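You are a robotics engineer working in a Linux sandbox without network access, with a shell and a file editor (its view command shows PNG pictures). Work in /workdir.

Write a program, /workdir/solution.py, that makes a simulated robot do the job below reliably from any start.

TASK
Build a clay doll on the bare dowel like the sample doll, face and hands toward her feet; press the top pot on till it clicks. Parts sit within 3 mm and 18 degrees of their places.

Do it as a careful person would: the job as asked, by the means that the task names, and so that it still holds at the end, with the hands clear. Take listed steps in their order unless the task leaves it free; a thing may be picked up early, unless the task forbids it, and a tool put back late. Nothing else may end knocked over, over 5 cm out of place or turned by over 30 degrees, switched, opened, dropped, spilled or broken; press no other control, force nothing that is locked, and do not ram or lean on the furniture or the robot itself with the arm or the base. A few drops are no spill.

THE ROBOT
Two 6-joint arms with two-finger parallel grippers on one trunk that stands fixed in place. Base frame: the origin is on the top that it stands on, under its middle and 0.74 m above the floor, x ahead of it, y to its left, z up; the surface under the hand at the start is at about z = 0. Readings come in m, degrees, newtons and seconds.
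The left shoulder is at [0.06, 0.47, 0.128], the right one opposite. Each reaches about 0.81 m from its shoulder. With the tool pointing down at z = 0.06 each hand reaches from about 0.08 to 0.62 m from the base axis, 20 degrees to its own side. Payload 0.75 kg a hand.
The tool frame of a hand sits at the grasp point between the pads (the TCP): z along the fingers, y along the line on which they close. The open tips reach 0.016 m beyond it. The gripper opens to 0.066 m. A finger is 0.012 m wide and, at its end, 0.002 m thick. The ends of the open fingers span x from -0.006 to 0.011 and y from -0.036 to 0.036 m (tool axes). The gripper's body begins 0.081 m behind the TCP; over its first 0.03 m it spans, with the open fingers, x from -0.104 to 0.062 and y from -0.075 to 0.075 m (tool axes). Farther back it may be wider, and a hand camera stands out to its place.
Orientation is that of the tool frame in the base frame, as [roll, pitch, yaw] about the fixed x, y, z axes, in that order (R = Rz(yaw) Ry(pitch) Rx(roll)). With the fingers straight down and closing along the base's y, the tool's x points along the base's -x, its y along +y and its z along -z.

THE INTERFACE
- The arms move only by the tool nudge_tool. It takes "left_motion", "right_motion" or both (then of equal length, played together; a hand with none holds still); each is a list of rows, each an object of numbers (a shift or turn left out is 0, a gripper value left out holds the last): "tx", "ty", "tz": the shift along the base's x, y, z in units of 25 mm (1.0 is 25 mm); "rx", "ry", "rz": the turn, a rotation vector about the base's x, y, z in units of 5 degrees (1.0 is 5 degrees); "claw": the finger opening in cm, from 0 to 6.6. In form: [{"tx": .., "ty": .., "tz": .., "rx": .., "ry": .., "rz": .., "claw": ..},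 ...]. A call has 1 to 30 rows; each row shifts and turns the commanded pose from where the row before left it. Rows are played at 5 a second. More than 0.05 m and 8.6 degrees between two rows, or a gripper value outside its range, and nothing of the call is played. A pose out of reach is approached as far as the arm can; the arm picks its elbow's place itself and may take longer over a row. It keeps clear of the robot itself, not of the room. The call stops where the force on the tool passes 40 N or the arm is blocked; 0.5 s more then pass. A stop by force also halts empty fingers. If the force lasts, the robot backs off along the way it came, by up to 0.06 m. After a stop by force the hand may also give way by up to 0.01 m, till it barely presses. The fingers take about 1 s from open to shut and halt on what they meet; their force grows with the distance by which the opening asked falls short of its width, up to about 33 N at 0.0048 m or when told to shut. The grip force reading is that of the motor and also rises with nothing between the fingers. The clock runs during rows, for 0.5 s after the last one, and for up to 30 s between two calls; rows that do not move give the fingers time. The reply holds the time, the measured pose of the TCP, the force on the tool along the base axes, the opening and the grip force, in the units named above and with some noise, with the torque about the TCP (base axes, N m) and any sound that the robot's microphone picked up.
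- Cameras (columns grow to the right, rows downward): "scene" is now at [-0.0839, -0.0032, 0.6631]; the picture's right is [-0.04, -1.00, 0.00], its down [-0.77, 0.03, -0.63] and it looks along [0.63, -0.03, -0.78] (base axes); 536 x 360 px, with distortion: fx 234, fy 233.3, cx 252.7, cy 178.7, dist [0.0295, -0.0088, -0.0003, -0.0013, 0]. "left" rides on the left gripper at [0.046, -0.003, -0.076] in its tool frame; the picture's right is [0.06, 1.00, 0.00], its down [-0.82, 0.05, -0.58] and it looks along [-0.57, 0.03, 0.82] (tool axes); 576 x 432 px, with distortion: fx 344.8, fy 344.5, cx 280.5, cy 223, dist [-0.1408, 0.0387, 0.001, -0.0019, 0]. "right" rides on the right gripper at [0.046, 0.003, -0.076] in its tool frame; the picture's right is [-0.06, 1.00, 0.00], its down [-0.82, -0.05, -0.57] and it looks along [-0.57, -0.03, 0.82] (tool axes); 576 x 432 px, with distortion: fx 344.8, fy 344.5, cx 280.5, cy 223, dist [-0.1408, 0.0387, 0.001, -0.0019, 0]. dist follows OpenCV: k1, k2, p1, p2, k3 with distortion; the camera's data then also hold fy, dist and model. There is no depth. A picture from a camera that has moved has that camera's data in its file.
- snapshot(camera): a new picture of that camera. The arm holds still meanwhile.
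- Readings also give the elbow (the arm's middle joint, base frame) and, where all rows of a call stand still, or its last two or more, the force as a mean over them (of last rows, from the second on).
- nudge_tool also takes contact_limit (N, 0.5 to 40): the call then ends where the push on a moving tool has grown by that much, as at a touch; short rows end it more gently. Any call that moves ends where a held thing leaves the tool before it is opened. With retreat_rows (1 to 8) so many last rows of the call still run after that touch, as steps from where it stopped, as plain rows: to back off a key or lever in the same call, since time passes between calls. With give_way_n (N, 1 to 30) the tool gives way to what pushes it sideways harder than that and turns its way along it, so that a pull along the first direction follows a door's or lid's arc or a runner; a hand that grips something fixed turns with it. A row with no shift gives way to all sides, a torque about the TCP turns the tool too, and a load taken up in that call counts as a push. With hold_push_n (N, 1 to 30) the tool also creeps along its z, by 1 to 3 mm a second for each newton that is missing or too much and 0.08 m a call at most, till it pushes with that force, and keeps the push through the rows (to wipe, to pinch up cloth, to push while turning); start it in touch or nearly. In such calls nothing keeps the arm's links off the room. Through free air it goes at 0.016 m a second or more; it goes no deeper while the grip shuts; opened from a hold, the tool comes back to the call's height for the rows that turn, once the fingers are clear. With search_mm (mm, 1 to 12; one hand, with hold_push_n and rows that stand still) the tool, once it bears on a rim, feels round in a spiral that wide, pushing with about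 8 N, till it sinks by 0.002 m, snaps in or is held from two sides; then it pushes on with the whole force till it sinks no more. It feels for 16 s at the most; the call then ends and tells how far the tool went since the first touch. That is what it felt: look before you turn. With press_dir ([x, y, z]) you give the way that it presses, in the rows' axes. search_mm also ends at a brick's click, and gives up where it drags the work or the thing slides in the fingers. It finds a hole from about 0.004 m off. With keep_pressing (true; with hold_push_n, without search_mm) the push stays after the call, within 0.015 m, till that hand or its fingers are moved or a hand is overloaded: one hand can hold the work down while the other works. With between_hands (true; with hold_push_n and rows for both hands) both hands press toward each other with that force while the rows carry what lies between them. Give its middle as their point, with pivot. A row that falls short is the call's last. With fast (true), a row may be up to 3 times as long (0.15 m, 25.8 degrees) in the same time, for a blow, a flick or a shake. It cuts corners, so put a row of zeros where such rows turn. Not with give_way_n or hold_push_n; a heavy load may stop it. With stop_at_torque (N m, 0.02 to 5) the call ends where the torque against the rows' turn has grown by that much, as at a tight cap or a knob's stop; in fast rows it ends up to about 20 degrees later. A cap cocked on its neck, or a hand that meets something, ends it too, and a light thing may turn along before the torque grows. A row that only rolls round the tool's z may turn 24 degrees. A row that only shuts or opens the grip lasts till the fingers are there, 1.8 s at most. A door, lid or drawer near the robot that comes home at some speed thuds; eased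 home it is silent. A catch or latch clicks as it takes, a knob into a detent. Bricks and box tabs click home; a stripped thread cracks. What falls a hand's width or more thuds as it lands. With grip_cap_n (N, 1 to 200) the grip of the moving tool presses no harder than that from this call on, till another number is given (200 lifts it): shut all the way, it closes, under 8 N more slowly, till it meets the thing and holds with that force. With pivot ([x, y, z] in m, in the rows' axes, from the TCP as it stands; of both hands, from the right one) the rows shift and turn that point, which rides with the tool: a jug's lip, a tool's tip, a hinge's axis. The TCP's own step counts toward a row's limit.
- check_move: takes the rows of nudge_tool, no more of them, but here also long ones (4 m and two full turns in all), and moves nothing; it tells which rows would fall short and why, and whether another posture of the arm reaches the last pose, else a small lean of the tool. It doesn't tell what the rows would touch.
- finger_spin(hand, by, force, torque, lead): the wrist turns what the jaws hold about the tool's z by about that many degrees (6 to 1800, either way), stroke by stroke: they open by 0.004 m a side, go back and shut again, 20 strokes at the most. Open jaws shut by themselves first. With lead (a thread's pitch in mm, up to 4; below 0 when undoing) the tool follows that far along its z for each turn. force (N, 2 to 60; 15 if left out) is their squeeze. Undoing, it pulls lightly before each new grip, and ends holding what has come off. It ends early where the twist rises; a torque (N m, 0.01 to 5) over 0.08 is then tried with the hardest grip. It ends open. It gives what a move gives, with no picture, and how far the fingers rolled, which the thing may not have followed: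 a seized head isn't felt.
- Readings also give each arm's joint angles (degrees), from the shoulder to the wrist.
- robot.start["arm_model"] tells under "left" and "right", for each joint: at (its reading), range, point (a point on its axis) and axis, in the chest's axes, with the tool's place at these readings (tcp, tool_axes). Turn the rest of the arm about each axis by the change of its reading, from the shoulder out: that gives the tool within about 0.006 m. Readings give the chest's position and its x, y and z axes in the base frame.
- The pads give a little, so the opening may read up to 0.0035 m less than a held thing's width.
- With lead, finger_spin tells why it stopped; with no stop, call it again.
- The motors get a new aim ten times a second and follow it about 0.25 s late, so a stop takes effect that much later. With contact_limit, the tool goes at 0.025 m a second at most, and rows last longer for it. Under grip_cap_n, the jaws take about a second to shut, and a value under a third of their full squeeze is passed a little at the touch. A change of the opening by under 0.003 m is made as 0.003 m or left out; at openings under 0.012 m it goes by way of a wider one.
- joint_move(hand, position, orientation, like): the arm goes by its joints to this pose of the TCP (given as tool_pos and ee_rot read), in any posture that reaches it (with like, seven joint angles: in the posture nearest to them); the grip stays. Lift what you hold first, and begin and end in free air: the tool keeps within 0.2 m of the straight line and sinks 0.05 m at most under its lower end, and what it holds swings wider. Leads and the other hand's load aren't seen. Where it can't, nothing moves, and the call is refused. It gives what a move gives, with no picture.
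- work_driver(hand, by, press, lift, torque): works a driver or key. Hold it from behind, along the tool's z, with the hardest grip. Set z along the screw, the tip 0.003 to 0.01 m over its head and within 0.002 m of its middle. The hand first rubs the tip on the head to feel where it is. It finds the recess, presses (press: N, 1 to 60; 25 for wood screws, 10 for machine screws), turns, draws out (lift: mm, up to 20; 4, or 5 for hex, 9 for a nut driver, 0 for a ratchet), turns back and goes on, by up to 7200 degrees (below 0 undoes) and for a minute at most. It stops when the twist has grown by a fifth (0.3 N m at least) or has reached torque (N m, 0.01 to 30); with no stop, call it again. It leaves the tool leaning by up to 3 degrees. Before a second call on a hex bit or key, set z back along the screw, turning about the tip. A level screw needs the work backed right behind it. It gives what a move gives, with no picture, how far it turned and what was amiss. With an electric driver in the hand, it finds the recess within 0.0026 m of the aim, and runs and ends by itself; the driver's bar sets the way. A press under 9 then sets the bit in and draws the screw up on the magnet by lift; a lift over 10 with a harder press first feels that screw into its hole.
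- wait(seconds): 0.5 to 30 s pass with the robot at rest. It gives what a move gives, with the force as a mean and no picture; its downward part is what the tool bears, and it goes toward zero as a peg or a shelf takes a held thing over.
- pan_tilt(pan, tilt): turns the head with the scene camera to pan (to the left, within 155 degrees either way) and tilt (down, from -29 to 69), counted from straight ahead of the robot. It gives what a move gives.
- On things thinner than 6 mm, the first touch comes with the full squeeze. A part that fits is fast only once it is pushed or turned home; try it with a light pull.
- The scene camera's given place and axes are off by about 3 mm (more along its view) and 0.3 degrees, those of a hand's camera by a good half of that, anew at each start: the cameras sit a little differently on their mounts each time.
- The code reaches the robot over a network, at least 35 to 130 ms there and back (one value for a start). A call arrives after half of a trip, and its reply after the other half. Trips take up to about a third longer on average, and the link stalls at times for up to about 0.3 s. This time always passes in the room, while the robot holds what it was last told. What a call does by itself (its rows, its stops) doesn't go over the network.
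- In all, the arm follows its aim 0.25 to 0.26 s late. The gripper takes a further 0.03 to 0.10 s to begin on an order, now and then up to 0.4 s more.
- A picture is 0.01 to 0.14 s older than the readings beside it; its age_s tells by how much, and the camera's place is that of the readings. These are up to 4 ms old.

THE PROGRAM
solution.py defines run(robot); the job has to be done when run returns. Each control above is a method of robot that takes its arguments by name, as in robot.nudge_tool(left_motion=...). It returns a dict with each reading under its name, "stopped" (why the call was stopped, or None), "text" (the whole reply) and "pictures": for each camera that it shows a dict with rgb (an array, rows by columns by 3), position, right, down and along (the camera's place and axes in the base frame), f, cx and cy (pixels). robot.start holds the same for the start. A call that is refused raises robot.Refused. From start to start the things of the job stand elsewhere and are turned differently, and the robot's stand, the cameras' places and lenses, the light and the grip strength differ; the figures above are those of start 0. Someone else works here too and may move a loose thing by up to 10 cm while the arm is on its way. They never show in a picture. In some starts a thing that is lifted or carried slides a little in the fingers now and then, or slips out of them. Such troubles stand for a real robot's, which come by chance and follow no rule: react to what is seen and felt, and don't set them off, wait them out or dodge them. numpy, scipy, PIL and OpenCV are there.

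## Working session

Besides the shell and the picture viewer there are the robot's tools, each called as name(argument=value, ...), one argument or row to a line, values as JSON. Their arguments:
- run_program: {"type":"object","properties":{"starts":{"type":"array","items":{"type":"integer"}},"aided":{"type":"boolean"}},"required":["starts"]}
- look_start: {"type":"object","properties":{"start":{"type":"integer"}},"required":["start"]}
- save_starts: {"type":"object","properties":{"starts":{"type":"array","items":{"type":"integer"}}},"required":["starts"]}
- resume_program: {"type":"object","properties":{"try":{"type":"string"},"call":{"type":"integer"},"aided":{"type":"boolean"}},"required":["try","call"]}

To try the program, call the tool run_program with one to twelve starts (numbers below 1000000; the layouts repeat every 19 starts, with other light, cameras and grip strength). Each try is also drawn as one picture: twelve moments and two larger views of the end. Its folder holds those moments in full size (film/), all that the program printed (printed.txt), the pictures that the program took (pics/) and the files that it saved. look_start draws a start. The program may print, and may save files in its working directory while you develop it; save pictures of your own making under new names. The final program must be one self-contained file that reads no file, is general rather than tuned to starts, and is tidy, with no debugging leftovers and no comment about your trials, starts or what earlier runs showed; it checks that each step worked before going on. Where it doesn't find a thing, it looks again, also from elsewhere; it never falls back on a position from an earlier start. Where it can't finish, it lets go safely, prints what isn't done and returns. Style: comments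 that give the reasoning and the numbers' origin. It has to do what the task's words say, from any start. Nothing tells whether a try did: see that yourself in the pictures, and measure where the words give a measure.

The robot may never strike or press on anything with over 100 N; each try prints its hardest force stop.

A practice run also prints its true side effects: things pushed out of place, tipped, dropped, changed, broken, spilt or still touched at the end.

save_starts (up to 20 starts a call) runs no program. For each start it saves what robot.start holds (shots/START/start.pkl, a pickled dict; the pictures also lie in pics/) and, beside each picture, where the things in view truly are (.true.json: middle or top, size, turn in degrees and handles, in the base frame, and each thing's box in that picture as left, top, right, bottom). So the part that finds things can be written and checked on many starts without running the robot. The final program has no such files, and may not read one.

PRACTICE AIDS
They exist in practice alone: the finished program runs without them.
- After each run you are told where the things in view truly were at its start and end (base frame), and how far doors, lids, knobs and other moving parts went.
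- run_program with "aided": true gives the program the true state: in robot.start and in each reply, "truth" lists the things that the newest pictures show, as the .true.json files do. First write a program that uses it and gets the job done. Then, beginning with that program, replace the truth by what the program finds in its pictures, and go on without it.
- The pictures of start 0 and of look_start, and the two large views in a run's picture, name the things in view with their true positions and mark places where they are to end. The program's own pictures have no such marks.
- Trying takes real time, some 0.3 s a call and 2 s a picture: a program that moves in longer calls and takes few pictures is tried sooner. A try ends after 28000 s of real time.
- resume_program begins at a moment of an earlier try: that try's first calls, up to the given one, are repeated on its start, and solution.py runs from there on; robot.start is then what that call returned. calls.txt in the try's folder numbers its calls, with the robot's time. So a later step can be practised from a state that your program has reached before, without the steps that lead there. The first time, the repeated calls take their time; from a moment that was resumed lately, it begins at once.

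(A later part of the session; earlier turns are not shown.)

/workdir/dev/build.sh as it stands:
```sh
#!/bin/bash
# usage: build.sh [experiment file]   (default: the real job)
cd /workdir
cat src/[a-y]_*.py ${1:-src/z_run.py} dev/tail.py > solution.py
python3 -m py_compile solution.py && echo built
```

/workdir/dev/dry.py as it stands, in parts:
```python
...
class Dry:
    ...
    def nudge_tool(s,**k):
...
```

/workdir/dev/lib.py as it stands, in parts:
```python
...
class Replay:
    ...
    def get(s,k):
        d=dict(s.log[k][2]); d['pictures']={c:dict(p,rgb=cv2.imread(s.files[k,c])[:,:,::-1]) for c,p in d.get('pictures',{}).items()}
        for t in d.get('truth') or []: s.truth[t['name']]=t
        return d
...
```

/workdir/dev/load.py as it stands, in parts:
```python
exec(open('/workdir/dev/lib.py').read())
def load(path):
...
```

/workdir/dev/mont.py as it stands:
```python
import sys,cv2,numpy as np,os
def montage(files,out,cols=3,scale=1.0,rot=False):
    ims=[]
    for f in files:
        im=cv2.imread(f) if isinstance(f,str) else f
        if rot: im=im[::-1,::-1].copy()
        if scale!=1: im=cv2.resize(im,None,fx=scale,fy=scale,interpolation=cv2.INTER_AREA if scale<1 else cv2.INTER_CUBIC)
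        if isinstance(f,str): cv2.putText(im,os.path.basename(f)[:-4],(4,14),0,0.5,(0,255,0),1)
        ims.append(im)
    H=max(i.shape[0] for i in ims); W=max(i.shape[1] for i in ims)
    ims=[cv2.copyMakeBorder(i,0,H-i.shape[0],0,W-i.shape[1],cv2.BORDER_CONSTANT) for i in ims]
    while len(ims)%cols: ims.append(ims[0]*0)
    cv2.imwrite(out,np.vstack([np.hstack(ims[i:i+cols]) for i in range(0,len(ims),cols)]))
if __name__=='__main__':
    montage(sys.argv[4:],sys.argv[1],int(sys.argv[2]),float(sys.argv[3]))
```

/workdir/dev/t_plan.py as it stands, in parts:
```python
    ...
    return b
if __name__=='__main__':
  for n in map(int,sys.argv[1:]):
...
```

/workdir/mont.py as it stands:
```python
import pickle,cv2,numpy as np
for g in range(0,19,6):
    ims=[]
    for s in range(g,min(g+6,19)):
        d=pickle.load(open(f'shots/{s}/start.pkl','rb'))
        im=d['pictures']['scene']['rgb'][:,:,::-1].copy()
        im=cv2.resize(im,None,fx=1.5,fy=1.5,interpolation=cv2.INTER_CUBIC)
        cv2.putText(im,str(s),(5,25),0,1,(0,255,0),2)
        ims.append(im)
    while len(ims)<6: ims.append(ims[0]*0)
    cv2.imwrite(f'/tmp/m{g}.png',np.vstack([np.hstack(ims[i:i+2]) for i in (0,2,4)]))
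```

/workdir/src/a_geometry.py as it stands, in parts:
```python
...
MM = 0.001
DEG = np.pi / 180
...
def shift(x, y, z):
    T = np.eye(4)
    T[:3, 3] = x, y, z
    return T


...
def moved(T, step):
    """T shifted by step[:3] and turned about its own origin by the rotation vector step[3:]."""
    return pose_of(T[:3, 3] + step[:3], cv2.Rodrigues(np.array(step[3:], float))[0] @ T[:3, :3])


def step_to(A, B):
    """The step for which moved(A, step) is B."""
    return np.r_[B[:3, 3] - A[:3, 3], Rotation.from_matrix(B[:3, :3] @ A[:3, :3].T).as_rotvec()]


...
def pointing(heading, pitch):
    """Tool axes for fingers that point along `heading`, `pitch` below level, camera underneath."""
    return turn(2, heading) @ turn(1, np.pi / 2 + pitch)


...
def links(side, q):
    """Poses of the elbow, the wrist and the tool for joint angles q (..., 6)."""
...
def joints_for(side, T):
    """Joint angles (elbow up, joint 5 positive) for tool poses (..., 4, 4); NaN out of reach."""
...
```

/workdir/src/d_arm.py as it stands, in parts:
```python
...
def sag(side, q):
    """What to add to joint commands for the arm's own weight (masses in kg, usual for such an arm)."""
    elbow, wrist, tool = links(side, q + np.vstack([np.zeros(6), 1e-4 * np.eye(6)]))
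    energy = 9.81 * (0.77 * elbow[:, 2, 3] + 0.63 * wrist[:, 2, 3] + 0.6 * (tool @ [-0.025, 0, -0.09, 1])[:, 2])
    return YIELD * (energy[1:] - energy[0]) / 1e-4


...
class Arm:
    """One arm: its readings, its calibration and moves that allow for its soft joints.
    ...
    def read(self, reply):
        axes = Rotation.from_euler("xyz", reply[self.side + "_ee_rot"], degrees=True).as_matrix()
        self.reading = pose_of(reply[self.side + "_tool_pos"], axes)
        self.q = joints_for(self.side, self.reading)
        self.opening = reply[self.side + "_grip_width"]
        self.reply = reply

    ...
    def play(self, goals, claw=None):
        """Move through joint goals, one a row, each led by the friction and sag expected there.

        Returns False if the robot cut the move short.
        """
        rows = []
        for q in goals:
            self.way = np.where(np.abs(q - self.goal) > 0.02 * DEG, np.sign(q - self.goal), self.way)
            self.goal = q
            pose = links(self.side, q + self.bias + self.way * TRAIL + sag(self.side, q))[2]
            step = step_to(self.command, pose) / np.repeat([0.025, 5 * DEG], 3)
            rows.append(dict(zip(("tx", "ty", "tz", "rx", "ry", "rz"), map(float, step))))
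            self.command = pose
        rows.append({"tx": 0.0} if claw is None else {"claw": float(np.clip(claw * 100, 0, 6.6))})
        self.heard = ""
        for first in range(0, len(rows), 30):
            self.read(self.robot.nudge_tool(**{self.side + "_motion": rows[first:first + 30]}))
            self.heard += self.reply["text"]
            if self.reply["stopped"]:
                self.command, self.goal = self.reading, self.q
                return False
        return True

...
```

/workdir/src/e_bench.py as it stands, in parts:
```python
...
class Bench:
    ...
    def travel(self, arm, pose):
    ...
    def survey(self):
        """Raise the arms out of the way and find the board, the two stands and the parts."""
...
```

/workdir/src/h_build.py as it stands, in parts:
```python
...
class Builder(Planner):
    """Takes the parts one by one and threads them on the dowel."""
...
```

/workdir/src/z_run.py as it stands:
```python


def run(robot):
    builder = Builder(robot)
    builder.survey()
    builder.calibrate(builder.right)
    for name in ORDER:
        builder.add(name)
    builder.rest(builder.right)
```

```bash
cd /workdir && tail -n +6 runs/015_start3/notes.txt; tail -n +6 runs/015_start15/notes.txt | cut -c1-150; rm -f /tmp/a.png; python3 dev/mont.py /tmp/a.png 3 0.9 $(ls runs/015_start3/n*.jpg | grep -E "dowel|held" | tail -5) $(ls runs/015_start15/n*.jpg | grep -E "dowel|held" | tail -4)
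```

```text
36 held skirt 0.81 [109.2 -63.0 19.2] tilt 3.0 yaw 2 moved [0.7 -3.9 0.3 1.6 1.9 1.7] TRUE [106.0 -61.0 36.0] tilt 1 yaw -169
36 heading skirt 31.67
39 held skirt 0.65 [238.2 -17.7 247.8] tilt 1.1 yaw -111 moved [0.7 -0.4 -0.6 1.0 0.3 -0.1] TRUE [238.0 -19.0 265.0] tilt 1 yaw 83
39 dowel stand 0.69 [237.8 -17.7 7.7] tilt 0.1 yaw 0 moved [0.7 1.0 -1.0 -0.0 0.0 -0.0] TRUE [235.0 -20.0 115.0] tilt 0 yaw 0
43 held skirt 0.70 [239.2 -19.3 224.7] tilt 0.4 yaw -111 moved [-0.0 -0.1 0.0 0.7 -0.0 0.5] TRUE [239.0 -20.0 242.0] tilt 2 yaw 84
43 dowel stand 0.90 [237.9 -17.7 7.7] tilt 0.2 yaw 0 moved [0.8 0.9 -1.0 -0.0 -0.0 -0.0] TRUE [235.0 -20.0 115.0] tilt 0 yaw 0
47 centred skirt 0.97 4.08 0.37
49 centred skirt 0.26 1.81 0.35
50 entered skirt 1.27 [0.9 1.4] 
51 held skirt 0.72 [238.8 -16.3 222.3] tilt 1.3 yaw -110 moved [0.0 0.0 0.0 0.2 0.2 0.2] TRUE [238.0 -18.0 239.0] tilt 3 yaw 84
35 held skirt 0.67 [248.7 -159.4 34.4] tilt 2.3 yaw -6 moved [0.4 -0.6 0.1 0.1 2.0 -0.7] TRUE [256.0 -161.0 50.0] tilt 0 yaw -18
35 heading skirt 0.40
37 held skirt 0.68 [285.0 30.8 249.9] tilt 0.8 yaw 21 moved [-0.6 0.2 0.3 -1.0 -1.0 -0.5] TRUE [289.0 29.0 266.0] tilt 2 yaw 8
37 dowel stand 0.81 [282.2 30.9 7.9] tilt 0.2 yaw 0 moved [0.1 -0.6 -0.7 0.0 0.0 -0.0] TRUE [285.0 30.0 115.0] tilt 0 yaw 0
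41 held skirt 0.74 [283.0 30.5 226.5] tilt 0.5 yaw 20 moved [0.1 -0.0 -0.0 0.2 0.2 0.1] TRUE [288.0 29.0 243.0] tilt 1 yaw 7
41 dowel stand 0.92 [281.4 31.0 8.2] tilt 0.1 yaw 0 moved [-0.6 -0.5 -0.4 0.0 -0.0 -0.0] TRUE [285.0 30.0 115.0] tilt 0 yaw 0
44 centred skirt 0.39 -0.43 1.01
47 centred skirt 0.10 -2.06 0.62
48 entered skirt -10.53 [-0.2 0.2] 
49 held skirt 0.70 [281.3 31.2 211.0] tilt 0.5 yaw 20 moved [0.0 -0.0 0.0 -0.0 0.0 0.0] TRUE [286.0 30.0 227.0] tilt 1 yaw 7
50 down skirt 176.87 4.39 [-0.9 0.7] 0.25
51 down skirt 150.89 1.64 [-1.1 0.3] 0.33
52 down skirt 124.91 -0.15 [-1.1 0.1] 0.09
53 down skirt 98.94 0.22 [-1.0 0.5] 0.10
54 down skirt 72.96 -0.52 [-1.0 0.4] 0.45
55 down skirt 46.98 0.98 [-1.2 0.2] 0.35
56 down skirt 21.00 -0.59 [-0.7 0.3] 0.22
57 down skirt 15.00 3.05 [-0.4 0.2] 0.40
60 placed stand 0.70 [281.5 31.4 9.6] tilt 0.2 yaw 0 moved [0.0 0.4 1.4 -0.0 0.0 0.0] TRUE [286.0 30.0 115.0] tilt 0 yaw 0
64 posed frill 0.83 [164.4 -27.2 1.3] tilt 0.0 yaw 17 moved [0.2 -0.1 -0.0 0.0 0.0 1.8] TRUE [168.0 -30.0 14.0] tilt 0 yaw 81
64 chose frill right 38.00 47.14
67 near frill 0.90 [164.0 -29.3 0.8] tilt 0.0 yaw 19 moved [-0.5 -2.1 -0.5 -0.0 -0.0 1.5] TRUE [168.0 -30.0 14.0] tilt 0 yaw 81
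71 at frill [0.0 -0.4 -0.2 -0.1 0.2 -0.5]
72 gripped frill 47.10
74 held frill 0.85 [165.0 -30.1 25.7] tilt 0.7 yaw 18 moved [-0.7 -0.6 0.1 0.9 0.2 0.2] TRUE [169.0 -31.0 38.0] tilt 0 yaw 81
74 heading frill 31.29
76 held frill 0.89 [280.6 31.7 251.3] tilt 0.2 yaw 0 moved [-0.0 0.1 -0.0 0.6 -0.1 0.6] TRUE [285.0 31.0 264.0] tilt 1 yaw 64
76 dowel stand 0.95 [282.9 31.2 8.1] tilt 0.2 yaw 0 moved [1.5 -0.2 -1.5 0.0 0.0 -0.0] TRUE [286.0 30.0 115.0] tilt 0 yaw 0
80 held frill 0.87 [283.2 30.9 227.7] tilt 0.4 yaw -0 moved [0.1 -0.1 -0.0 0.4 0.2 0.2] TRUE [287.0 30.0 241.0] tilt 0 yaw 64
80 dowel stand 0.96 [283.1 31.3 8.1] tilt 0.2 yaw 0 moved [1.6 -0.1 -1.5 -0.0 -0.0 -0.0] TRUE [286.0 30.0 115.0] tilt 0 yaw 0
84 centred frill 1.43 2.71 0.85
88 centred frill 0.65 -0.63 0.76
89 entered frill -8.20 [-0.3 0.5] 
90 held frill 0.88 [282.9 31.9 213.3] tilt 0.4 yaw -0 moved [-0.1 0.0 0.1 0.3 -0.2 0.2] TRUE [287.0 31.0 226.0] tilt 0 yaw 64
91 down frill 180.18 -0.42 [0.2 0.1] 0.18
92 down frill 155.15 -0.23 [-0.8 -0.0] 0.21
93 down frill 130.11 0.90 [0.1 0.2] 0.21
94 down frill 105.07 -0.59 [-0.6 -0.1] 0.19
95 down frill 80.04 0.61 [-0.7 -0.2] 0.17
96 down frill 55.00 -0.74 [-0.1 0.4] 0.22
97 down frill 49.00 2.91 [-0.2 0.6] 0.23
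100 placed stand 0.78 [283.3 31.8 9.2] tilt 0.2 yaw 0 moved [0.2 0.5 1.2 -0.0 -0.0 0.0] TRUE [287.0 31.0 115.0] tilt 0 yaw 0
104 posed bodice 0.80 [344.8 -184.1 10.3] tilt 0.0 yaw -159 moved [-0.2 0.2 0.1 -0.0 -0.0 0.2] TRUE [345.0 -187.0 27.0] tilt 0 yaw -159
104 chose bodice right 66.00 20.61
107 near bodice 0.80 [344.9 -184.9 10.2] tilt 0.0 yaw -159 moved [0.2 -0.8 -0.1 -0.0 0.0 0.0] TRUE [345.0 -187.0 27.0] tilt 0 yaw -159
113 at bodice [-0.3 0.2 -0.4 -0.1 0.2 0.0]
114 gripped bodice 46.20
116 held bodice 0.75 [343.1 -187.3 33.8] tilt 0.4 yaw -159 moved [0.6 0.3 -0.5 0.2 0.2 -0.1] TRUE [344.0 -189.0 50.0] tilt 0 yaw -159
119 held bodice 0.71 [295.5 -175.6 35.0] tilt 0.5 yaw -0 moved [-0.0 0.0 -0.1 -0.1 -0.1 0.2] TRUE [307.0 -178.0 51.0] tilt 1 yaw 0
128 posed bodice 0.86 [294.9 -175.7 9.8] tilt 0.0 yaw -0 moved [0.2 -0.3 0.1 0.0 0.0 0.2] TRUE [306.0 -178.0 27.0] tilt 0 yaw 0
128 chose bodice right 45.00 -0.19
131 near bodice 0.86 [293.7 -177.2 10.2] tilt 0.0 yaw 0 moved [-1.2 -1.5 0.3 -0.0 -0.0 0.7] TRUE [306.0 -178.0 27.0] tilt 0 yaw 0
134 at bodice [1.1 0.2 0.3 0.1 -0.2 0.1]
135 gripped bodice 46.20
137 held bodice 0.83 [292.5 -178.2 34.0] tilt 0.8 yaw 0 moved [-0.1 1.0 -0.3 0.2 -1.0 -0.1] TRUE [305.0 -178.0 51.0] tilt 0 yaw 0
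137 heading bodice 1.17
139 held bodice 0.84 [285.1 29.3 253.4] tilt 0.5 yaw -0 moved [0.1 0.0 0.0 0.5 0.4 0.3] TRUE [295.0 28.0 270.0] tilt 1 yaw 0
139 dowel stand 0.87 [282.9 32.0 8.6] tilt 0.2 yaw 0 moved [-0.4 0.3 -0.6 -0.0 -0.0 -0.0] TRUE [287.0 31.0 115.0] tilt 0 yaw 0
143 held bodice 0.82 [281.9 32.8 227.3] tilt 0.2 yaw 0 moved [0.0 -0.0 0.0 0.1 0.0 0.1] TRUE [292.0 31.0 244.0] tilt 1 yaw 1
143 dowel stand 0.94 [283.8 32.1 7.7] tilt 0.2 yaw 0 moved [0.5 0.4 -1.5 -0.0 0.0 -0.0] TRUE [287.0 31.0 115.0] tilt 0 yaw 0
147 centred bodice 0.84 8.50 0.68
151 centred bodice 0.46 4.25 0.66
152 entered bodice -5.44 [-0.2 0.9] 
153 held bodice 0.79 [283.5 33.1 215.7] tilt 0.5 yaw 1 moved [0.0 0.0 -0.0 -0.8 0.2 -0.4] TRUE [293.0 32.0 233.0] tilt 1 yaw 1
154 down bodice 182.98 3.99 [-0.9 0.0] 0.28
155 down bodice 157.98 0.16 [-1.2 0.2] 0.18
156 down bodice 132.99 0.00 [-1.1 0.4] 0.12
157 down bodice 107.99 0.85 [-0.9 -0.1] 0.51
158 down bodice 83.00 -0.87 [-0.2 -0.1] 0.26
159 down bodice 77.00 3.07 [-0.1 -0.2] 0.39
162 placed stand 0.74 [283.8 32.2 9.4] tilt 0.2 yaw 0 moved [-0.0 0.1 1.6 -0.0 -0.0 -0.3] TRUE [287.0 31.0 115.0] tilt 0 yaw 0
166 posed necklace 0.64 [374.2 -30.7 9.9] tilt 12.7 yaw -29 moved [1.2 0.3 0.9 11.4 -6.0 -28.2] TRUE [377.0 -32.0 14.0] tilt 0 yaw -12
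166 chose necklace right 66.00 43.72
169 near necklace 0.67 [374.3 -30.8 8.4] tilt 3.2 yaw -28 moved [0.1 -0.1 -1.6 -6.9 6.6 0.5] TRUE [377.0 -32.0 14.0] tilt 0 yaw -12
175 at necklace [0.8 -0.1 0.6 -0.1 -0.1 -0.1]
176 gripped necklace 23.70
178 held necklace 0.56 [370.4 -34.5 27.6] tilt 2.2 yaw -27 moved [0.4 -5.1 -1.3 -0.2 0.5 -0.2] TRUE [374.0 -35.0 32.0] tilt 1 yaw -14
178 heading necklace 58.90
180 held necklace 0.60 [281.6 29.1 253.3] tilt 1.1 yaw -9 moved [0.4 -0.2 -0.9 0.5 0.9 -0.9] TRUE [284.0 28.0 257.0] tilt 3 yaw 3
180 dowel stand 0.95 [286.2 33.6 4.9] tilt 0.2 yaw 0 moved [2.4 1.4 -4.5 -0.0 -0.0 0.0] TRUE [287.0 31.0 115.0] tilt 0 yaw 0
184 held necklace 0.59 [286.7 33.8 223.9] tilt 0.4 yaw -9 moved [0.0 0.0 0.0 -0.4 -0.0 -1.0] TRUE [289.0 32.0 227.0] tilt 2 yaw 3
184 dowel stand 0.87 [286.2 33.7 5.3] tilt 0.2 yaw -0 moved [2.5 1.5 -4.1 -0.0 -0.0 -0.3] TRUE [287.0 31.0 115.0] tilt 0 yaw 0
188 centred necklace 0.55 4.85 0.12
192 centred necklace 1.37 3.28 0.58
193 entered necklace -6.23 [-1.3 0.7] 
194 held necklace 0.59 [285.0 34.7 212.3] tilt 1.2 yaw -7 moved [-0.1 0.0 0.3 -1.0 -0.4 -1.2] TRUE [288.0 33.0 216.0] tilt 2 yaw 3
195 down necklace 184.95 2.80 [-0.9 0.1] 0.27
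196 down necklace 162.97 0.47 [-1.4 0.4] 0.15
197 down necklace 140.98 -0.82 [-0.8 0.6] 0.10
198 down necklace 119.00 0.66 [-1.7 -0.2] 0.09
199 down necklace 113.00 6.05 [-1.0 0.7] 0.09
202 placed stand 0.67 [284.7 32.2 8.1] tilt 0.2 yaw 2 moved [-1.6 -1.5 2.8 0.0 0.0 2.1] TRUE [287.0 32.0 115.0] tilt 0 yaw 0
226 posed head 0.82 [455.8 96.8 0.4] tilt 0.0 yaw -139 moved [-0.7 -0.2 0.2 0.0 -0.0 -1.1] TRUE [463.0 101.0 18.0] tilt 0 yaw -138
226 chose head right 41.00 70.63
229 near head 0.85 [455.3 95.7 -0.2] tilt 0.0 yaw -137 moved [-0.5 -1.1 -0.6 -0.1 0.0 2.0] TRUE [463.0 101.0 18.0] tilt 0 yaw -138
233 at head [-0.4 -0.3 -0.0 0.2 -0.3 -0.2]
234 gripped head 36.90
236 held head 0.70 [455.1 96.2 17.0] tilt 1.2 yaw -137 moved [-0.7 0.3 0.4 -0.2 0.4 -0.1] TRUE [463.0 101.0 35.0] tilt 1 yaw -138
238 held head 0.76 [311.5 -181.7 32.3] tilt 0.4 yaw -120 moved [-0.0 -0.1 0.0 0.2 -0.0 0.1] TRUE [320.0 -177.0 49.0] tilt 0 yaw -121
249 posed head 0.86 [318.2 -176.1 9.4] tilt 0.0 yaw -122 moved [-0.2 0.3 -0.0 -0.0 -0.0 -0.1] TRUE [326.0 -172.0 27.0] tilt 0 yaw -121
249 chose head right 55.00 -91.57
253 near head 0.85 [317.5 -175.3 9.7] tilt 0.0 yaw -122 moved [-0.7 0.8 0.3 0.0 0.0 -0.5] TRUE [326.0 -172.0 27.0] tilt 0 yaw -121
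259 at head [0.2 -2.4 1.5 -0.4 -0.1 -0.1]
260 gripped head 37.20
262 held head 0.79 [318.7 -172.9 27.6] tilt 0.8 yaw -121 moved [-0.3 -0.2 -1.0 -0.2 0.3 -1.0] TRUE [329.0 -170.0 44.0] tilt 1 yaw -121
262 heading head 31.07
265 held head 0.82 [281.2 30.7 251.3] tilt 0.8 yaw 2 moved [0.2 0.1 0.2 -0.1 0.6 0.1] TRUE [279.0 29.0 268.0] tilt 1 yaw 2
265 dowel stand 0.90 [284.6 32.3 8.0] tilt 0.2 yaw 2 moved [0.5 -0.7 -0.5 0.0 0.0 -0.0] TRUE [287.0 32.0 115.0] tilt 0 yaw 0
269 held head 0.80 [283.6 32.4 229.5] tilt 0.3 yaw 2 moved [0.0 0.0 0.0 0.0 0.1 0.1] TRUE [281.0 31.0 246.0] tilt 1 yaw 2
269 dowel stand 0.92 [284.9 32.4 7.8] tilt 0.2 yaw 2 moved [0.8 -0.6 -0.7 -0.0 -0.0 -0.0] TRUE [287.0 32.0 115.0] tilt 0 yaw 0
273 centred head 0.80 6.11 0.65
277 centred head 0.50 3.22 0.58
278 entered head -5.99 [-1.0 1.1] 
279 held head 0.77 [283.4 33.2 215.5] tilt 1.2 yaw 2 moved [0.3 -0.1 -0.6 0.1 1.4 0.3] TRUE [281.0 32.0 232.0] tilt 1 yaw 2
280 down head 187.79 -4.57 [-0.5 1.1] 0.75
281 down head 167.86 -1.47 [0.5 0.7] 0.22
282 down head 147.93 2.78 [-0.9 -0.0] 0.44
283 down head 128.00 0.79 [-1.6 0.5] 0.20
284 down head 122.00 3.53 [0.5 1.8] 0.86
287 placed stand 0.83 [284.0 32.4 9.3] tilt 0.2 yaw 5 moved [-0.9 -0.0 1.6 -0.0 0.0 3.1] TRUE [288.0 32.0 115.0] tilt 0 yaw 0
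292 posed pad 0.62 [447.9 -124.5 2.7] tilt 0.0 yaw 1 moved [-0.7 0.3 1.9 -0.0 -0.0 4.1] TRUE [454.0 -125.0 5.0] tilt 0 yaw 21
292 chose pad right 55.00 0.58
295 near pad 0.75 [443.2 -125.2 3.5] tilt 0.0 yaw 1 moved [-4.8 -0.7 0.8 0.0 -0.0 0.2] TRUE [454.0 -125.0 5.0] tilt 0 yaw 21
298 at pad [0.6 0.2 0.2 0.1 0.2 0.1]
299 gripped pad 28.20
301 held pad 0.57 [448.4 -128.1 21.7] tilt 2.6 yaw -0 moved [-4.6 0.6 6.2 1.2 -2.6 0.3] TRUE [454.0 -127.0 26.0] tilt 2 yaw 15
301 heading pad 67.19
303 held pad 0.60 [281.4 29.6 252.7] tilt 4.0 yaw 65 moved [-0.8 -0.1 0.7 0.9 3.7 -0.2] TRUE [283.0 27.0 257.0] tilt 2 yaw 80
303 dowel stand 0.94 [285.9 33.6 8.0] tilt 0.2 yaw 5 moved [1.9 1.2 -1.3 0.0 0.0 -0.0] TRUE [288.0 32.0 115.0] tilt 0 yaw 0
307 held pad 0.60 [286.6 32.3 227.5] tilt 0.8 yaw 64 moved [0.1 -0.1 -0.2 0.7 0.4 0.9] TRUE [289.0 30.0 232.0] tilt 1 yaw 81
307 dowel stand 0.91 [285.5 32.7 9.1] tilt 0.2 yaw 5 moved [1.5 0.3 -0.3 0.0 0.0 -0.0] TRUE [288.0 32.0 115.0] tilt 0 yaw 0
309 centred pad 0.38 4.94 0.46
312 centred pad 0.22 1.48 0.60
313 entered pad -5.54 [0.5 -1.0] 
314 held pad 0.56 [286.7 33.4 216.4] tilt 6.5 yaw 64 moved [-1.2 0.0 1.5 -0.6 -6.6 -0.0] TRUE [288.0 30.0 221.0] tilt 6 yaw 81
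315 down pad 185.68 1.36 [0.7 0.5] 0.36
316 down pad 164.00 -1.00 [-0.0 -0.5] 0.32
317 down pad 158.00 0.06 [-0.1 0.5] 0.08
320 placed stand 0.74 [285.8 32.7 9.3] tilt 0.2 yaw 7 moved [0.2 0.0 0.2 -0.0 -0.0 1.5] TRUE [288.0 32.0 115.0] tilt 0 yaw 0
325 posed large pot 0.76 [276.6 -69.1 10.2] tilt 0.0 yaw -8 moved [0.2 -0.4 -0.2 0.0 0.0 -1.6] TRUE [280.0 -70.0 25.0] tilt 0 yaw 0
325 chose large pot right 50.00 2.35
328 near large pot 0.82 [275.5 -68.9 9.6] tilt 0.0 yaw -8 moved [-1.1 0.1 -0.6 -0.0 0.0 -0.5] TRUE [280.0 -70.0 25.0] tilt 0 yaw 0
332 at large pot [0.2 0.1 -0.1 0.4 0.3 -0.4]
333 gripped large pot 41.40
335 held large pot 0.85 [273.1 -70.9 33.5] tilt 1.3 yaw -9 moved [0.9 0.1 -2.4 1.0 0.5 0.7] TRUE [280.0 -71.0 48.0] tilt 1 yaw 1
335 heading large pot 67.96
337 held large pot 0.62 [280.2 28.1 250.8] tilt 3.9 yaw 57 moved [0.4 0.1 1.2 -0.5 3.4 -0.2] TRUE [283.0 28.0 267.0] tilt 0 yaw 66
337 dowel stand 0.95 [285.5 32.2 8.3] tilt 0.2 yaw 7 moved [-0.3 -0.5 -1.1 0.0 0.0 -0.0] TRUE [288.0 32.0 115.0] tilt 0 yaw 0
341 held large pot 0.63 [284.2 32.3 225.5] tilt 0.2 yaw 56 moved [-0.1 0.0 0.2 0.2 -0.0 0.3] TRUE [287.0 31.0 242.0] tilt 4 yaw 66
341 dowel stand 0.90 [285.2 31.8 9.5] tilt 0.2 yaw 7 moved [-0.5 -1.0 0.2 0.0 -0.0 -0.0] TRUE [288.0 32.0 115.0] tilt 0 yaw 0
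345 centred large pot 0.58 1.76 0.45
348 centred large pot 0.17 0.55 0.28
349 entered large pot -3.85 [0.1 0.9] 
350 held large pot 0.67 [285.4 32.7 219.0] tilt 0.6 yaw 55 moved [-0.0 -0.1 0.1 0.6 0.2 0.5] TRUE [288.0 31.0 235.0] tilt 5 yaw 65
```

View /tmp/a.png

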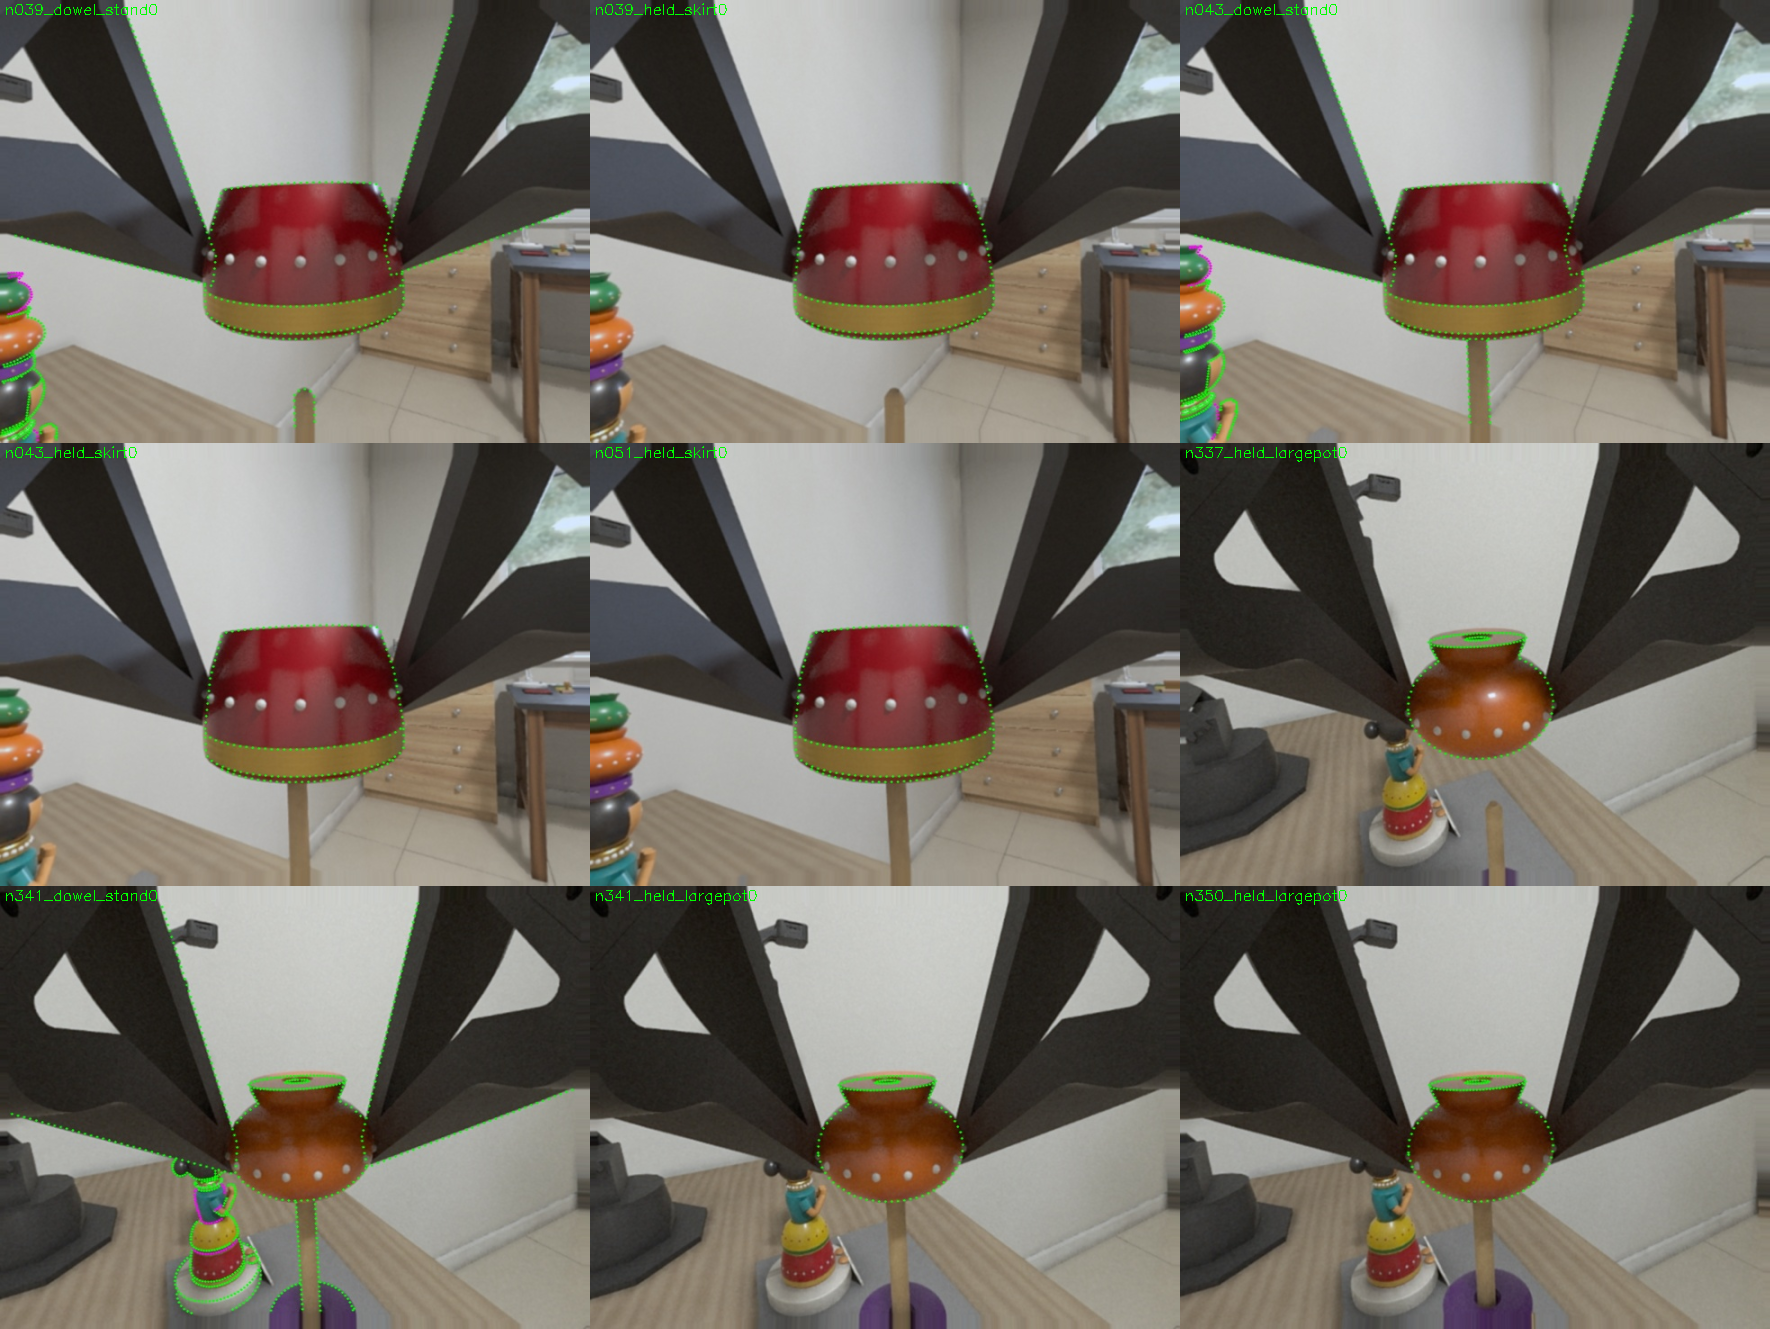

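```bash
cd /workdir && cat > dev/joints.py <<'E'
exec(open('/workdir/dev/lib.py').read())
def trace(run,side='right'):
    r=Replay(run); a=Arm(r,side); cmd=a.command; out={}
    for k,(n,args,d) in enumerate(r.log):
        rows=args.get(side+'_motion') if n=='nudge_tool' else None
        if rows:
            for x in rows: cmd=moved(cmd,np.array([x.get(c,0) for c in('tx','ty','tz','rx','ry','rz')])*np.repeat([.025,5*DEG],3))
        if side+'_tool_pos' in d:
            a.read(d)
            if d.get('stopped') and rows: cmd=a.reading
            out[k]=(n,len(rows or []),joints_for(side,cmd),a.q,a.reading,d)
    return out
if __name__=='__main__':
    T=trace(sys.argv[1]); prev=None
    for span in sys.argv[2:]:
        a,b=map(int,span.split('-'))
        for k in range(a,b+1):
            n,m,c,q,R,d=T[k]; pc,pq=T[k-1][2:4]
            print(k,n[:4],m,'dcmd',(c-pc)/DEG,'dq',(q-pq)/DEG,'cmd-q-sag',(c-q-sag('right',q))/DEG,np.round(R[:3,3]/MM,1),d['right_grip_width'])
        print('q',q/DEG)
E
python3 dev/joints.py 015_start15 38-48 170-178 254-260; python3 dev/joints.py 015_start3 30-36
```

```text
Traceback (most recent call last):
  File "/workdir/dev/joints.py", line 18, in <module>
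    n,m,c,q,R,d=T[k]; pc,pq=T[k-1][2:4]
                            ~^^^^^
KeyError: 37
Traceback (most recent call last):
  File "/workdir/dev/joints.py", line 18, in <module>
    n,m,c,q,R,d=T[k]; pc,pq=T[k-1][2:4]
                ~^^^
KeyError: 30
```

```bash
cd /workdir && sed -i "s/            out\[k\]=(n,len/        if 1:\n            out[k]=(n,len/; s/d\['right_grip_width'\])/d.get('right_grip_width'))/" dev/joints.py && python3 dev/joints.py 015_start15 38-48 170-178 254-260; python3 dev/joints.py 015_start3 30-36
```

```text
38 nudg 5 dcmd [-0.33  0.85  1.08  0.62  0.73  1.39] dq [0.04 1.09 0.42 0.44 0.84 0.6 ] cmd-q-sag [ 0.2   0.46 -0.01 -0.06  0.16  0.27] [280.6  27.2 249.9] 0.0564
39 nudg 4 dcmd [ 0.11 -0.19  1.16 -0.14 -0.97  1.39] dq [ 0.02 -0.04  0.81 -0.06 -0.82  1.23] cmd-q-sag [ 0.28  0.31  0.33 -0.14  0.01  0.43] [280.5  28.5 246.1] 0.0564
40 nudg 3 dcmd [ 0.09 -0.15  1.18  0.02 -0.6   0.97] dq [ 0.04  0.02  1.04  0.01 -0.39  0.93] cmd-q-sag [ 0.34  0.13  0.48 -0.13 -0.2   0.47] [280.   28.  240.2] 0.0564
41 snap 0 dcmd [0. 0. 0. 0. 0. 0.] dq [0. 0. 0. 0. 0. 0.] cmd-q-sag [ 0.34  0.13  0.48 -0.13 -0.2   0.47] [280.   28.  240.2] None
42 nudg 2 dcmd [-0.  0.  0.  0. -0.  0.] dq [ 0.01 -0.    0.04 -0.   -0.01  0.04] cmd-q-sag [ 0.33  0.14  0.44 -0.13 -0.19  0.43] [279.9  28.  240. ] 0.0564
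43 nudg 2 dcmd [ 0.    0.    0.    0.59 -0.1  -0.05] dq [-0.04  0.04  0.45  0.46 -0.38  0.01] cmd-q-sag [ 0.37  0.1  -0.01  0.    0.09  0.37] [279.3  28.4 235.9] 0.0564
44 nudg 2 dcmd [ 0.    0.    0.    0.29 -0.02 -0.03] dq [ 0.04 -0.03  0.24 -0.02 -0.09  0.2 ] cmd-q-sag [ 0.33  0.13 -0.26  0.31  0.16  0.14] [278.9  28.3 234.9] 0.0564
45 nudg 3 dcmd [ 0.    0.02  0.64 -0.05 -0.36  0.55] dq [ 0.11  0.03  0.37  0.38 -0.19  0.56] cmd-q-sag [ 0.22  0.11  0.02 -0.12 -0.02  0.13] [277.1  28.7 231.5] 0.0564
46 nudg 2 dcmd [-0.    0.    0.   -0.63  0.04  0.06] dq [-0.   -0.03  0.03 -0.1  -0.01  0.01] cmd-q-sag [ 0.22  0.14 -0.01 -0.65  0.03  0.18] [277.3  28.6 231.9] 0.0564
47 nudg 2 dcmd [ 0.    0.    0.   -0.54  0.02  0.06] dq [ 0.04  0.05  0.05 -0.72  0.03  0.16] cmd-q-sag [ 0.18  0.09 -0.06 -0.47  0.01  0.08] [278.4  28.5 233.2] 0.0564
48 nudg 9 dcmd [ 0.    0.12  2.   -0.18 -1.17  1.77] dq [ 0.   -0.02  1.65 -0.14 -1.06  1.4 ] cmd-q-sag [ 0.17  0.22  0.29 -0.51 -0.1   0.45] [278.3  28.5 224.7] 0.0564
q [ 83.64  30.24  62.96 -54.68  83.09  86.66]
170 nudg 11 dcmd [ -1.75   9.01 -13.65  12.86  12.37 -14.06] dq [ -1.1    7.57 -12.22  11.97  11.59 -12.72] cmd-q-sag [-0.15  1.24 -1.33 -0.81  0.5   0.7 ] [369.2 -39.2  47.6] 0.0441
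171 nudg 5 dcmd [-0.29  2.53 -1.45 -0.03 -0.68  0.07] dq [-0.17  2.42 -1.74 -0.28  0.3   0.25] cmd-q-sag [-0.27  1.37 -1.05 -0.55 -0.49  0.52] [374.1 -35.9  35.3] 0.0441
172 nudg 3 dcmd [-0.18  0.99 -0.27  0.32 -1.   -0.51] dq [-0.18  1.01 -0.22  0.16 -1.38 -0.23] cmd-q-sag [-0.27  1.36 -1.11 -0.39 -0.1   0.24] [376.8 -33.2  29.2] 0.0441
173 nudg 2 dcmd [-0.    0.    0.    0.15  0.29 -0.13] dq [-0.    0.03 -0.02 -0.07 -0.1   0.05] cmd-q-sag [-0.27  1.32 -1.09 -0.18  0.29  0.06] [377.1 -32.9  29.2] 0.0441
174 nudg 2 dcmd [ 0.    0.    0.    0.13  0.29 -0.11] dq [-0.06 -0.02 -0.08  0.17  0.39 -0.47] cmd-q-sag [-0.2   1.34 -1.   -0.22  0.19  0.42] [377.1 -33.8  29.2] 0.0438
175 nudg 2 dcmd [ 0.    0.    0.    0.43  0.21 -0.37] dq [ 0.    0.05 -0.12 -0.01  0.18  0.09] cmd-q-sag [-0.21  1.3  -0.88  0.22  0.22 -0.04] [377.2 -33.8  29.2] 0.0441
176 nudg 1 dcmd [0. 0. 0. 0. 0. 0.] dq [-0.55  0.04 -0.06  0.3   0.08 -0.3 ] cmd-q-sag [ 0.35  1.26 -0.82 -0.08  0.15  0.26] [381.  -36.6  29. ] 0.0237
177 nudg 7 dcmd [ 0.47 -3.45 -1.19  1.11  3.56 -1.5 ] dq [ 0.49 -2.06 -0.74  1.49  3.35 -1.39] cmd-q-sag [ 0.32 -0.15 -1.26 -0.46  0.36  0.15] [374.4 -35.7  47.3] 0.0237
178 snap 0 dcmd [0. 0. 0. 0. 0. 0.] dq [0. 0. 0. 0. 0. 0.] cmd-q-sag [ 0.32 -0.15 -1.26 -0.46  0.36  0.15] [374.4 -35.7  47.3] None
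q [55.75 25.99 93.19 -7.87 34.51 17.08]
254 nudg 8 dcmd [-1.41 -0.67  4.26 -0.05 -4.29  1.  ] dq [-0.57  0.13  3.7  -0.01 -3.79  1.2 ] cmd-q-sag [-0.7   0.91 -0.87 -0.05  0.29 -0.13] [ 318.9 -162.9   51.3] 0.06
255 nudg 5 dcmd [-0.79  0.15  2.79 -0.38 -2.72  0.15] dq [-0.88  0.02  3.32 -0.34 -3.29  0.14] cmd-q-sag [-0.61  1.03 -1.41 -0.09  0.86 -0.12] [ 320.8 -173.6   35.7] 0.06
256 nudg 3 dcmd [-0.17  0.12  0.57  0.01 -0.52  0.1 ] dq [-0.18 -0.08  0.97 -0.13 -0.92  0.  ] cmd-q-sag [-0.6   1.22 -1.81  0.05  1.26 -0.02] [ 320.9 -176.5   31.9] 0.06
257 nudg 2 dcmd [ 0.    0.    0.   -0.09  0.26 -0.  ] dq [-0.02  0.01 -0.07 -0.15  0.2   0.06] cmd-q-sag [-0.58  1.21 -1.74  0.11  1.32 -0.08] [ 321.3 -177.    32.5] 0.06
258 nudg 2 dcmd [0.   0.   0.   0.14 0.07 0.  ] dq [-0.11  0.01  0.03  0.05  0.46  0.03] cmd-q-sag [-0.48  1.2  -1.78  0.2   0.94 -0.11] [ 320.8 -178.7   33.1] 0.06
259 nudg 2 dcmd [ 0.    0.    0.    0.16 -0.23  0.  ] dq [ 0.02 -0.04 -0.17  0.02  0.09  0.04] cmd-q-sag [-0.5   1.25 -1.61  0.34  0.61 -0.14] [ 321. -178.   34.] 0.06
260 nudg 1 dcmd [0. 0. 0. 0. 0. 0.] dq [-0.04  0.01 -0.04  0.27 -0.06  0.12] cmd-q-sag [-0.46  1.23 -1.57  0.07  0.67 -0.26] [ 320.6 -177.5   33.7] 0.0372
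q [ 56.21  34.72  83.27 -15.67  92.11 149.39]
30 snap 0 dcmd [0. 0. 0. 0. 0. 0.] dq [0. 0. 0. 0. 0. 0.] cmd-q-sag [-0.24  0.47 -0.09  0.13  0.25 -0.09] [129.9 -85.6  35.5] None
31 nudg 8 dcmd [ 3.67  2.54 -0.06  3.8  -3.2  -1.83] dq [ 3.28  2.58 -0.18  3.41 -2.93 -1.11] cmd-q-sag [ 0.15  0.45  0.02  0.53 -0.03 -0.8 ] [113.4 -72.8  20.5] 0.066
32 nudg 5 dcmd [ 1.59  1.34 -1.06  2.08 -1.57 -1.44] dq [ 1.36  1.51 -0.86  2.13 -1.34 -1.69] cmd-q-sag [ 0.38  0.3  -0.18  0.47 -0.26 -0.56] [108.6 -62.6  14.9] 0.066
33 nudg 3 dcmd [ 0.8   0.41  0.46  0.71 -0.73 -0.26] dq [ 0.97  0.18  0.12  1.17 -1.18 -0.5 ] cmd-q-sag [ 0.22  0.53  0.17  0.02  0.19 -0.32] [104.4 -58.6  13.1] 0.066
34 nudg 1 dcmd [0. 0. 0. 0. 0. 0.] dq [ 0.02  0.07 -0.01 -0.11  0.23 -0.01] cmd-q-sag [ 0.2   0.46  0.18  0.13 -0.04 -0.3 ] [103.6 -59.2  12.9] 0.0567
35 nudg 6 dcmd [-0.11 -4.65 -0.06 -2.98  1.75  5.3 ] dq [ 0.03 -3.43  0.13 -3.26  1.41  5.15] cmd-q-sag [ 0.06 -0.79  0.01  0.4   0.31 -0.15] [102.4 -63.7  32.2] 0.0567
36 snap 0 dcmd [0. 0. 0. 0. 0. 0.] dq [0. 0. 0. 0. 0. 0.] cmd-q-sag [ 0.06 -0.79  0.01  0.4   0.31 -0.15] [102.4 -63.7  32.2] None
q [  62.79   20.3   118.09   64.19   55.46 -132.96]
```

```bash
cd /workdir && cat > dev/exp3.py <<'E'


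def run(robot):
    b = Builder(robot)
    b.survey()
    a = b.right
    b.travel(a, shift(0.29, -0.1, 0.27) @ pointing(20 * DEG, 40 * DEG))
    out = open('notes.txt', 'w')
    def send(qs, label, extra=1):
        rows = []
        for q in qs:
            pose = links('right', q)[2]
            rows.append(dict(zip(("tx", "ty", "tz", "rx", "ry", "rz"), map(float, step_to(a.command, pose) / np.repeat([0.025, 5 * DEG], 3))))); a.command = pose
        q0, p0 = a.q, a.reading[:3, 3]
        a.read(robot.nudge_tool(right_motion=rows + [{"tx": 0.0}] * extra))
        c = joints_for('right', a.command)
        print(label, 'dq', (a.q - q0) / DEG, 'res', (c - a.q - sag('right', a.q)) / DEG, 'dp', (a.reading[:3, 3] - p0) / MM, file=out)
    cmd = lambda: joints_for('right', a.command)
    for k in range(3): send([], 'zero')
    for k in range(5): send([cmd() + [0, 0, 0, 0.005 * DEG, 0, 0]], 'tiny')
    for k in range(3): send([cmd() + np.array([0, 0, 0, 0.005 * DEG, 0, 0]) * i for i in range(1, 9)], 'tiny8')
    for j in (3, 4):
        for s in (1, 1, 1, -1, -1, -1):
            send([cmd() + np.eye(6)[j] * s * 0.3 * DEG], 'step%d %+d' % (j + 1, s))
    for j in (0, 1, 2):
        for s in (1, 1, 1, 1, 1, -1, -1, -1, -1, -1, -1, -1):
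            send([cmd() + np.eye(6)[j] * s * 0.1 * DEG * i for i in (1, 2, 3)], 'ramp%d %+d' % (j + 1, s))
    for k in range(3):
        c = cmd()
        send([c + np.array([1, 1, -1, 0, 0, 0]) * DEG * x for x in (1.2, -1, .8, -.65, .5, -.35, .2, -.1, 0)], 'dither')
    out.close()
E
dev/build.sh dev/exp3.py
```

```text
built
```

run_program(
  starts=[15],
  aided=true,
)

```text
start 15: the program ran to its end; ended at 100 s after 69 calls; force stops 0; side effects: none; picture: runs/016_start15/film.png
truly, at the start (base frame, m): doll skirt middle [0.256, -0.163, 0.026], turned 72.0 degrees; doll frill middle [0.168, -0.03, 0.014], turned 171.0 degrees; doll bodice middle [0.345, -0.187, 0.027], turned -69.0 degrees; doll necklace middle [0.377, -0.032, 0.014], turned 78.0 degrees; doll head middle [0.463, 0.101, 0.018], turned -48.0 degrees; pot pad middle [0.454, -0.125, 0.005], turned 111.0 degrees; large water pot middle [0.28, -0.07, 0.025], turned 90.0 degrees; small water pot middle [0.483, 0.006, 0.013], turned 97.0 degrees; sample doll middle [0.288, 0.265, 0.122], turned 90.0 degrees; doll stand middle [0.285, 0.03, 0.115], turned 90.0 degrees; narrow project board middle [0.325, 0.03, 0.005], turned 90.0 degrees
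truly, at the end (base frame, m): doll skirt middle [0.256, -0.163, 0.026], turned 72.0 degrees; doll frill middle [0.168, -0.03, 0.014], turned 171.0 degrees; doll bodice middle [0.345, -0.187, 0.027], turned -69.0 degrees; doll necklace middle [0.377, -0.032, 0.014], turned 78.0 degrees; doll head middle [0.463, 0.101, 0.018], turned -48.0 degrees; pot pad middle [0.454, -0.125, 0.005], turned 111.0 degrees; large water pot middle [0.28, -0.07, 0.025], turned 90.0 degrees; small water pot middle [0.483, 0.006, 0.013], turned 97.0 degrees; doll stand middle [0.285, 0.03, 0.115], turned 90.0 degrees; narrow project board middle [0.325, 0.03, 0.005], turned 90.0 degrees; sample doll middle [0.288, 0.265, 0.122], turned 90.0 degrees
calls 70 cpu 1
```

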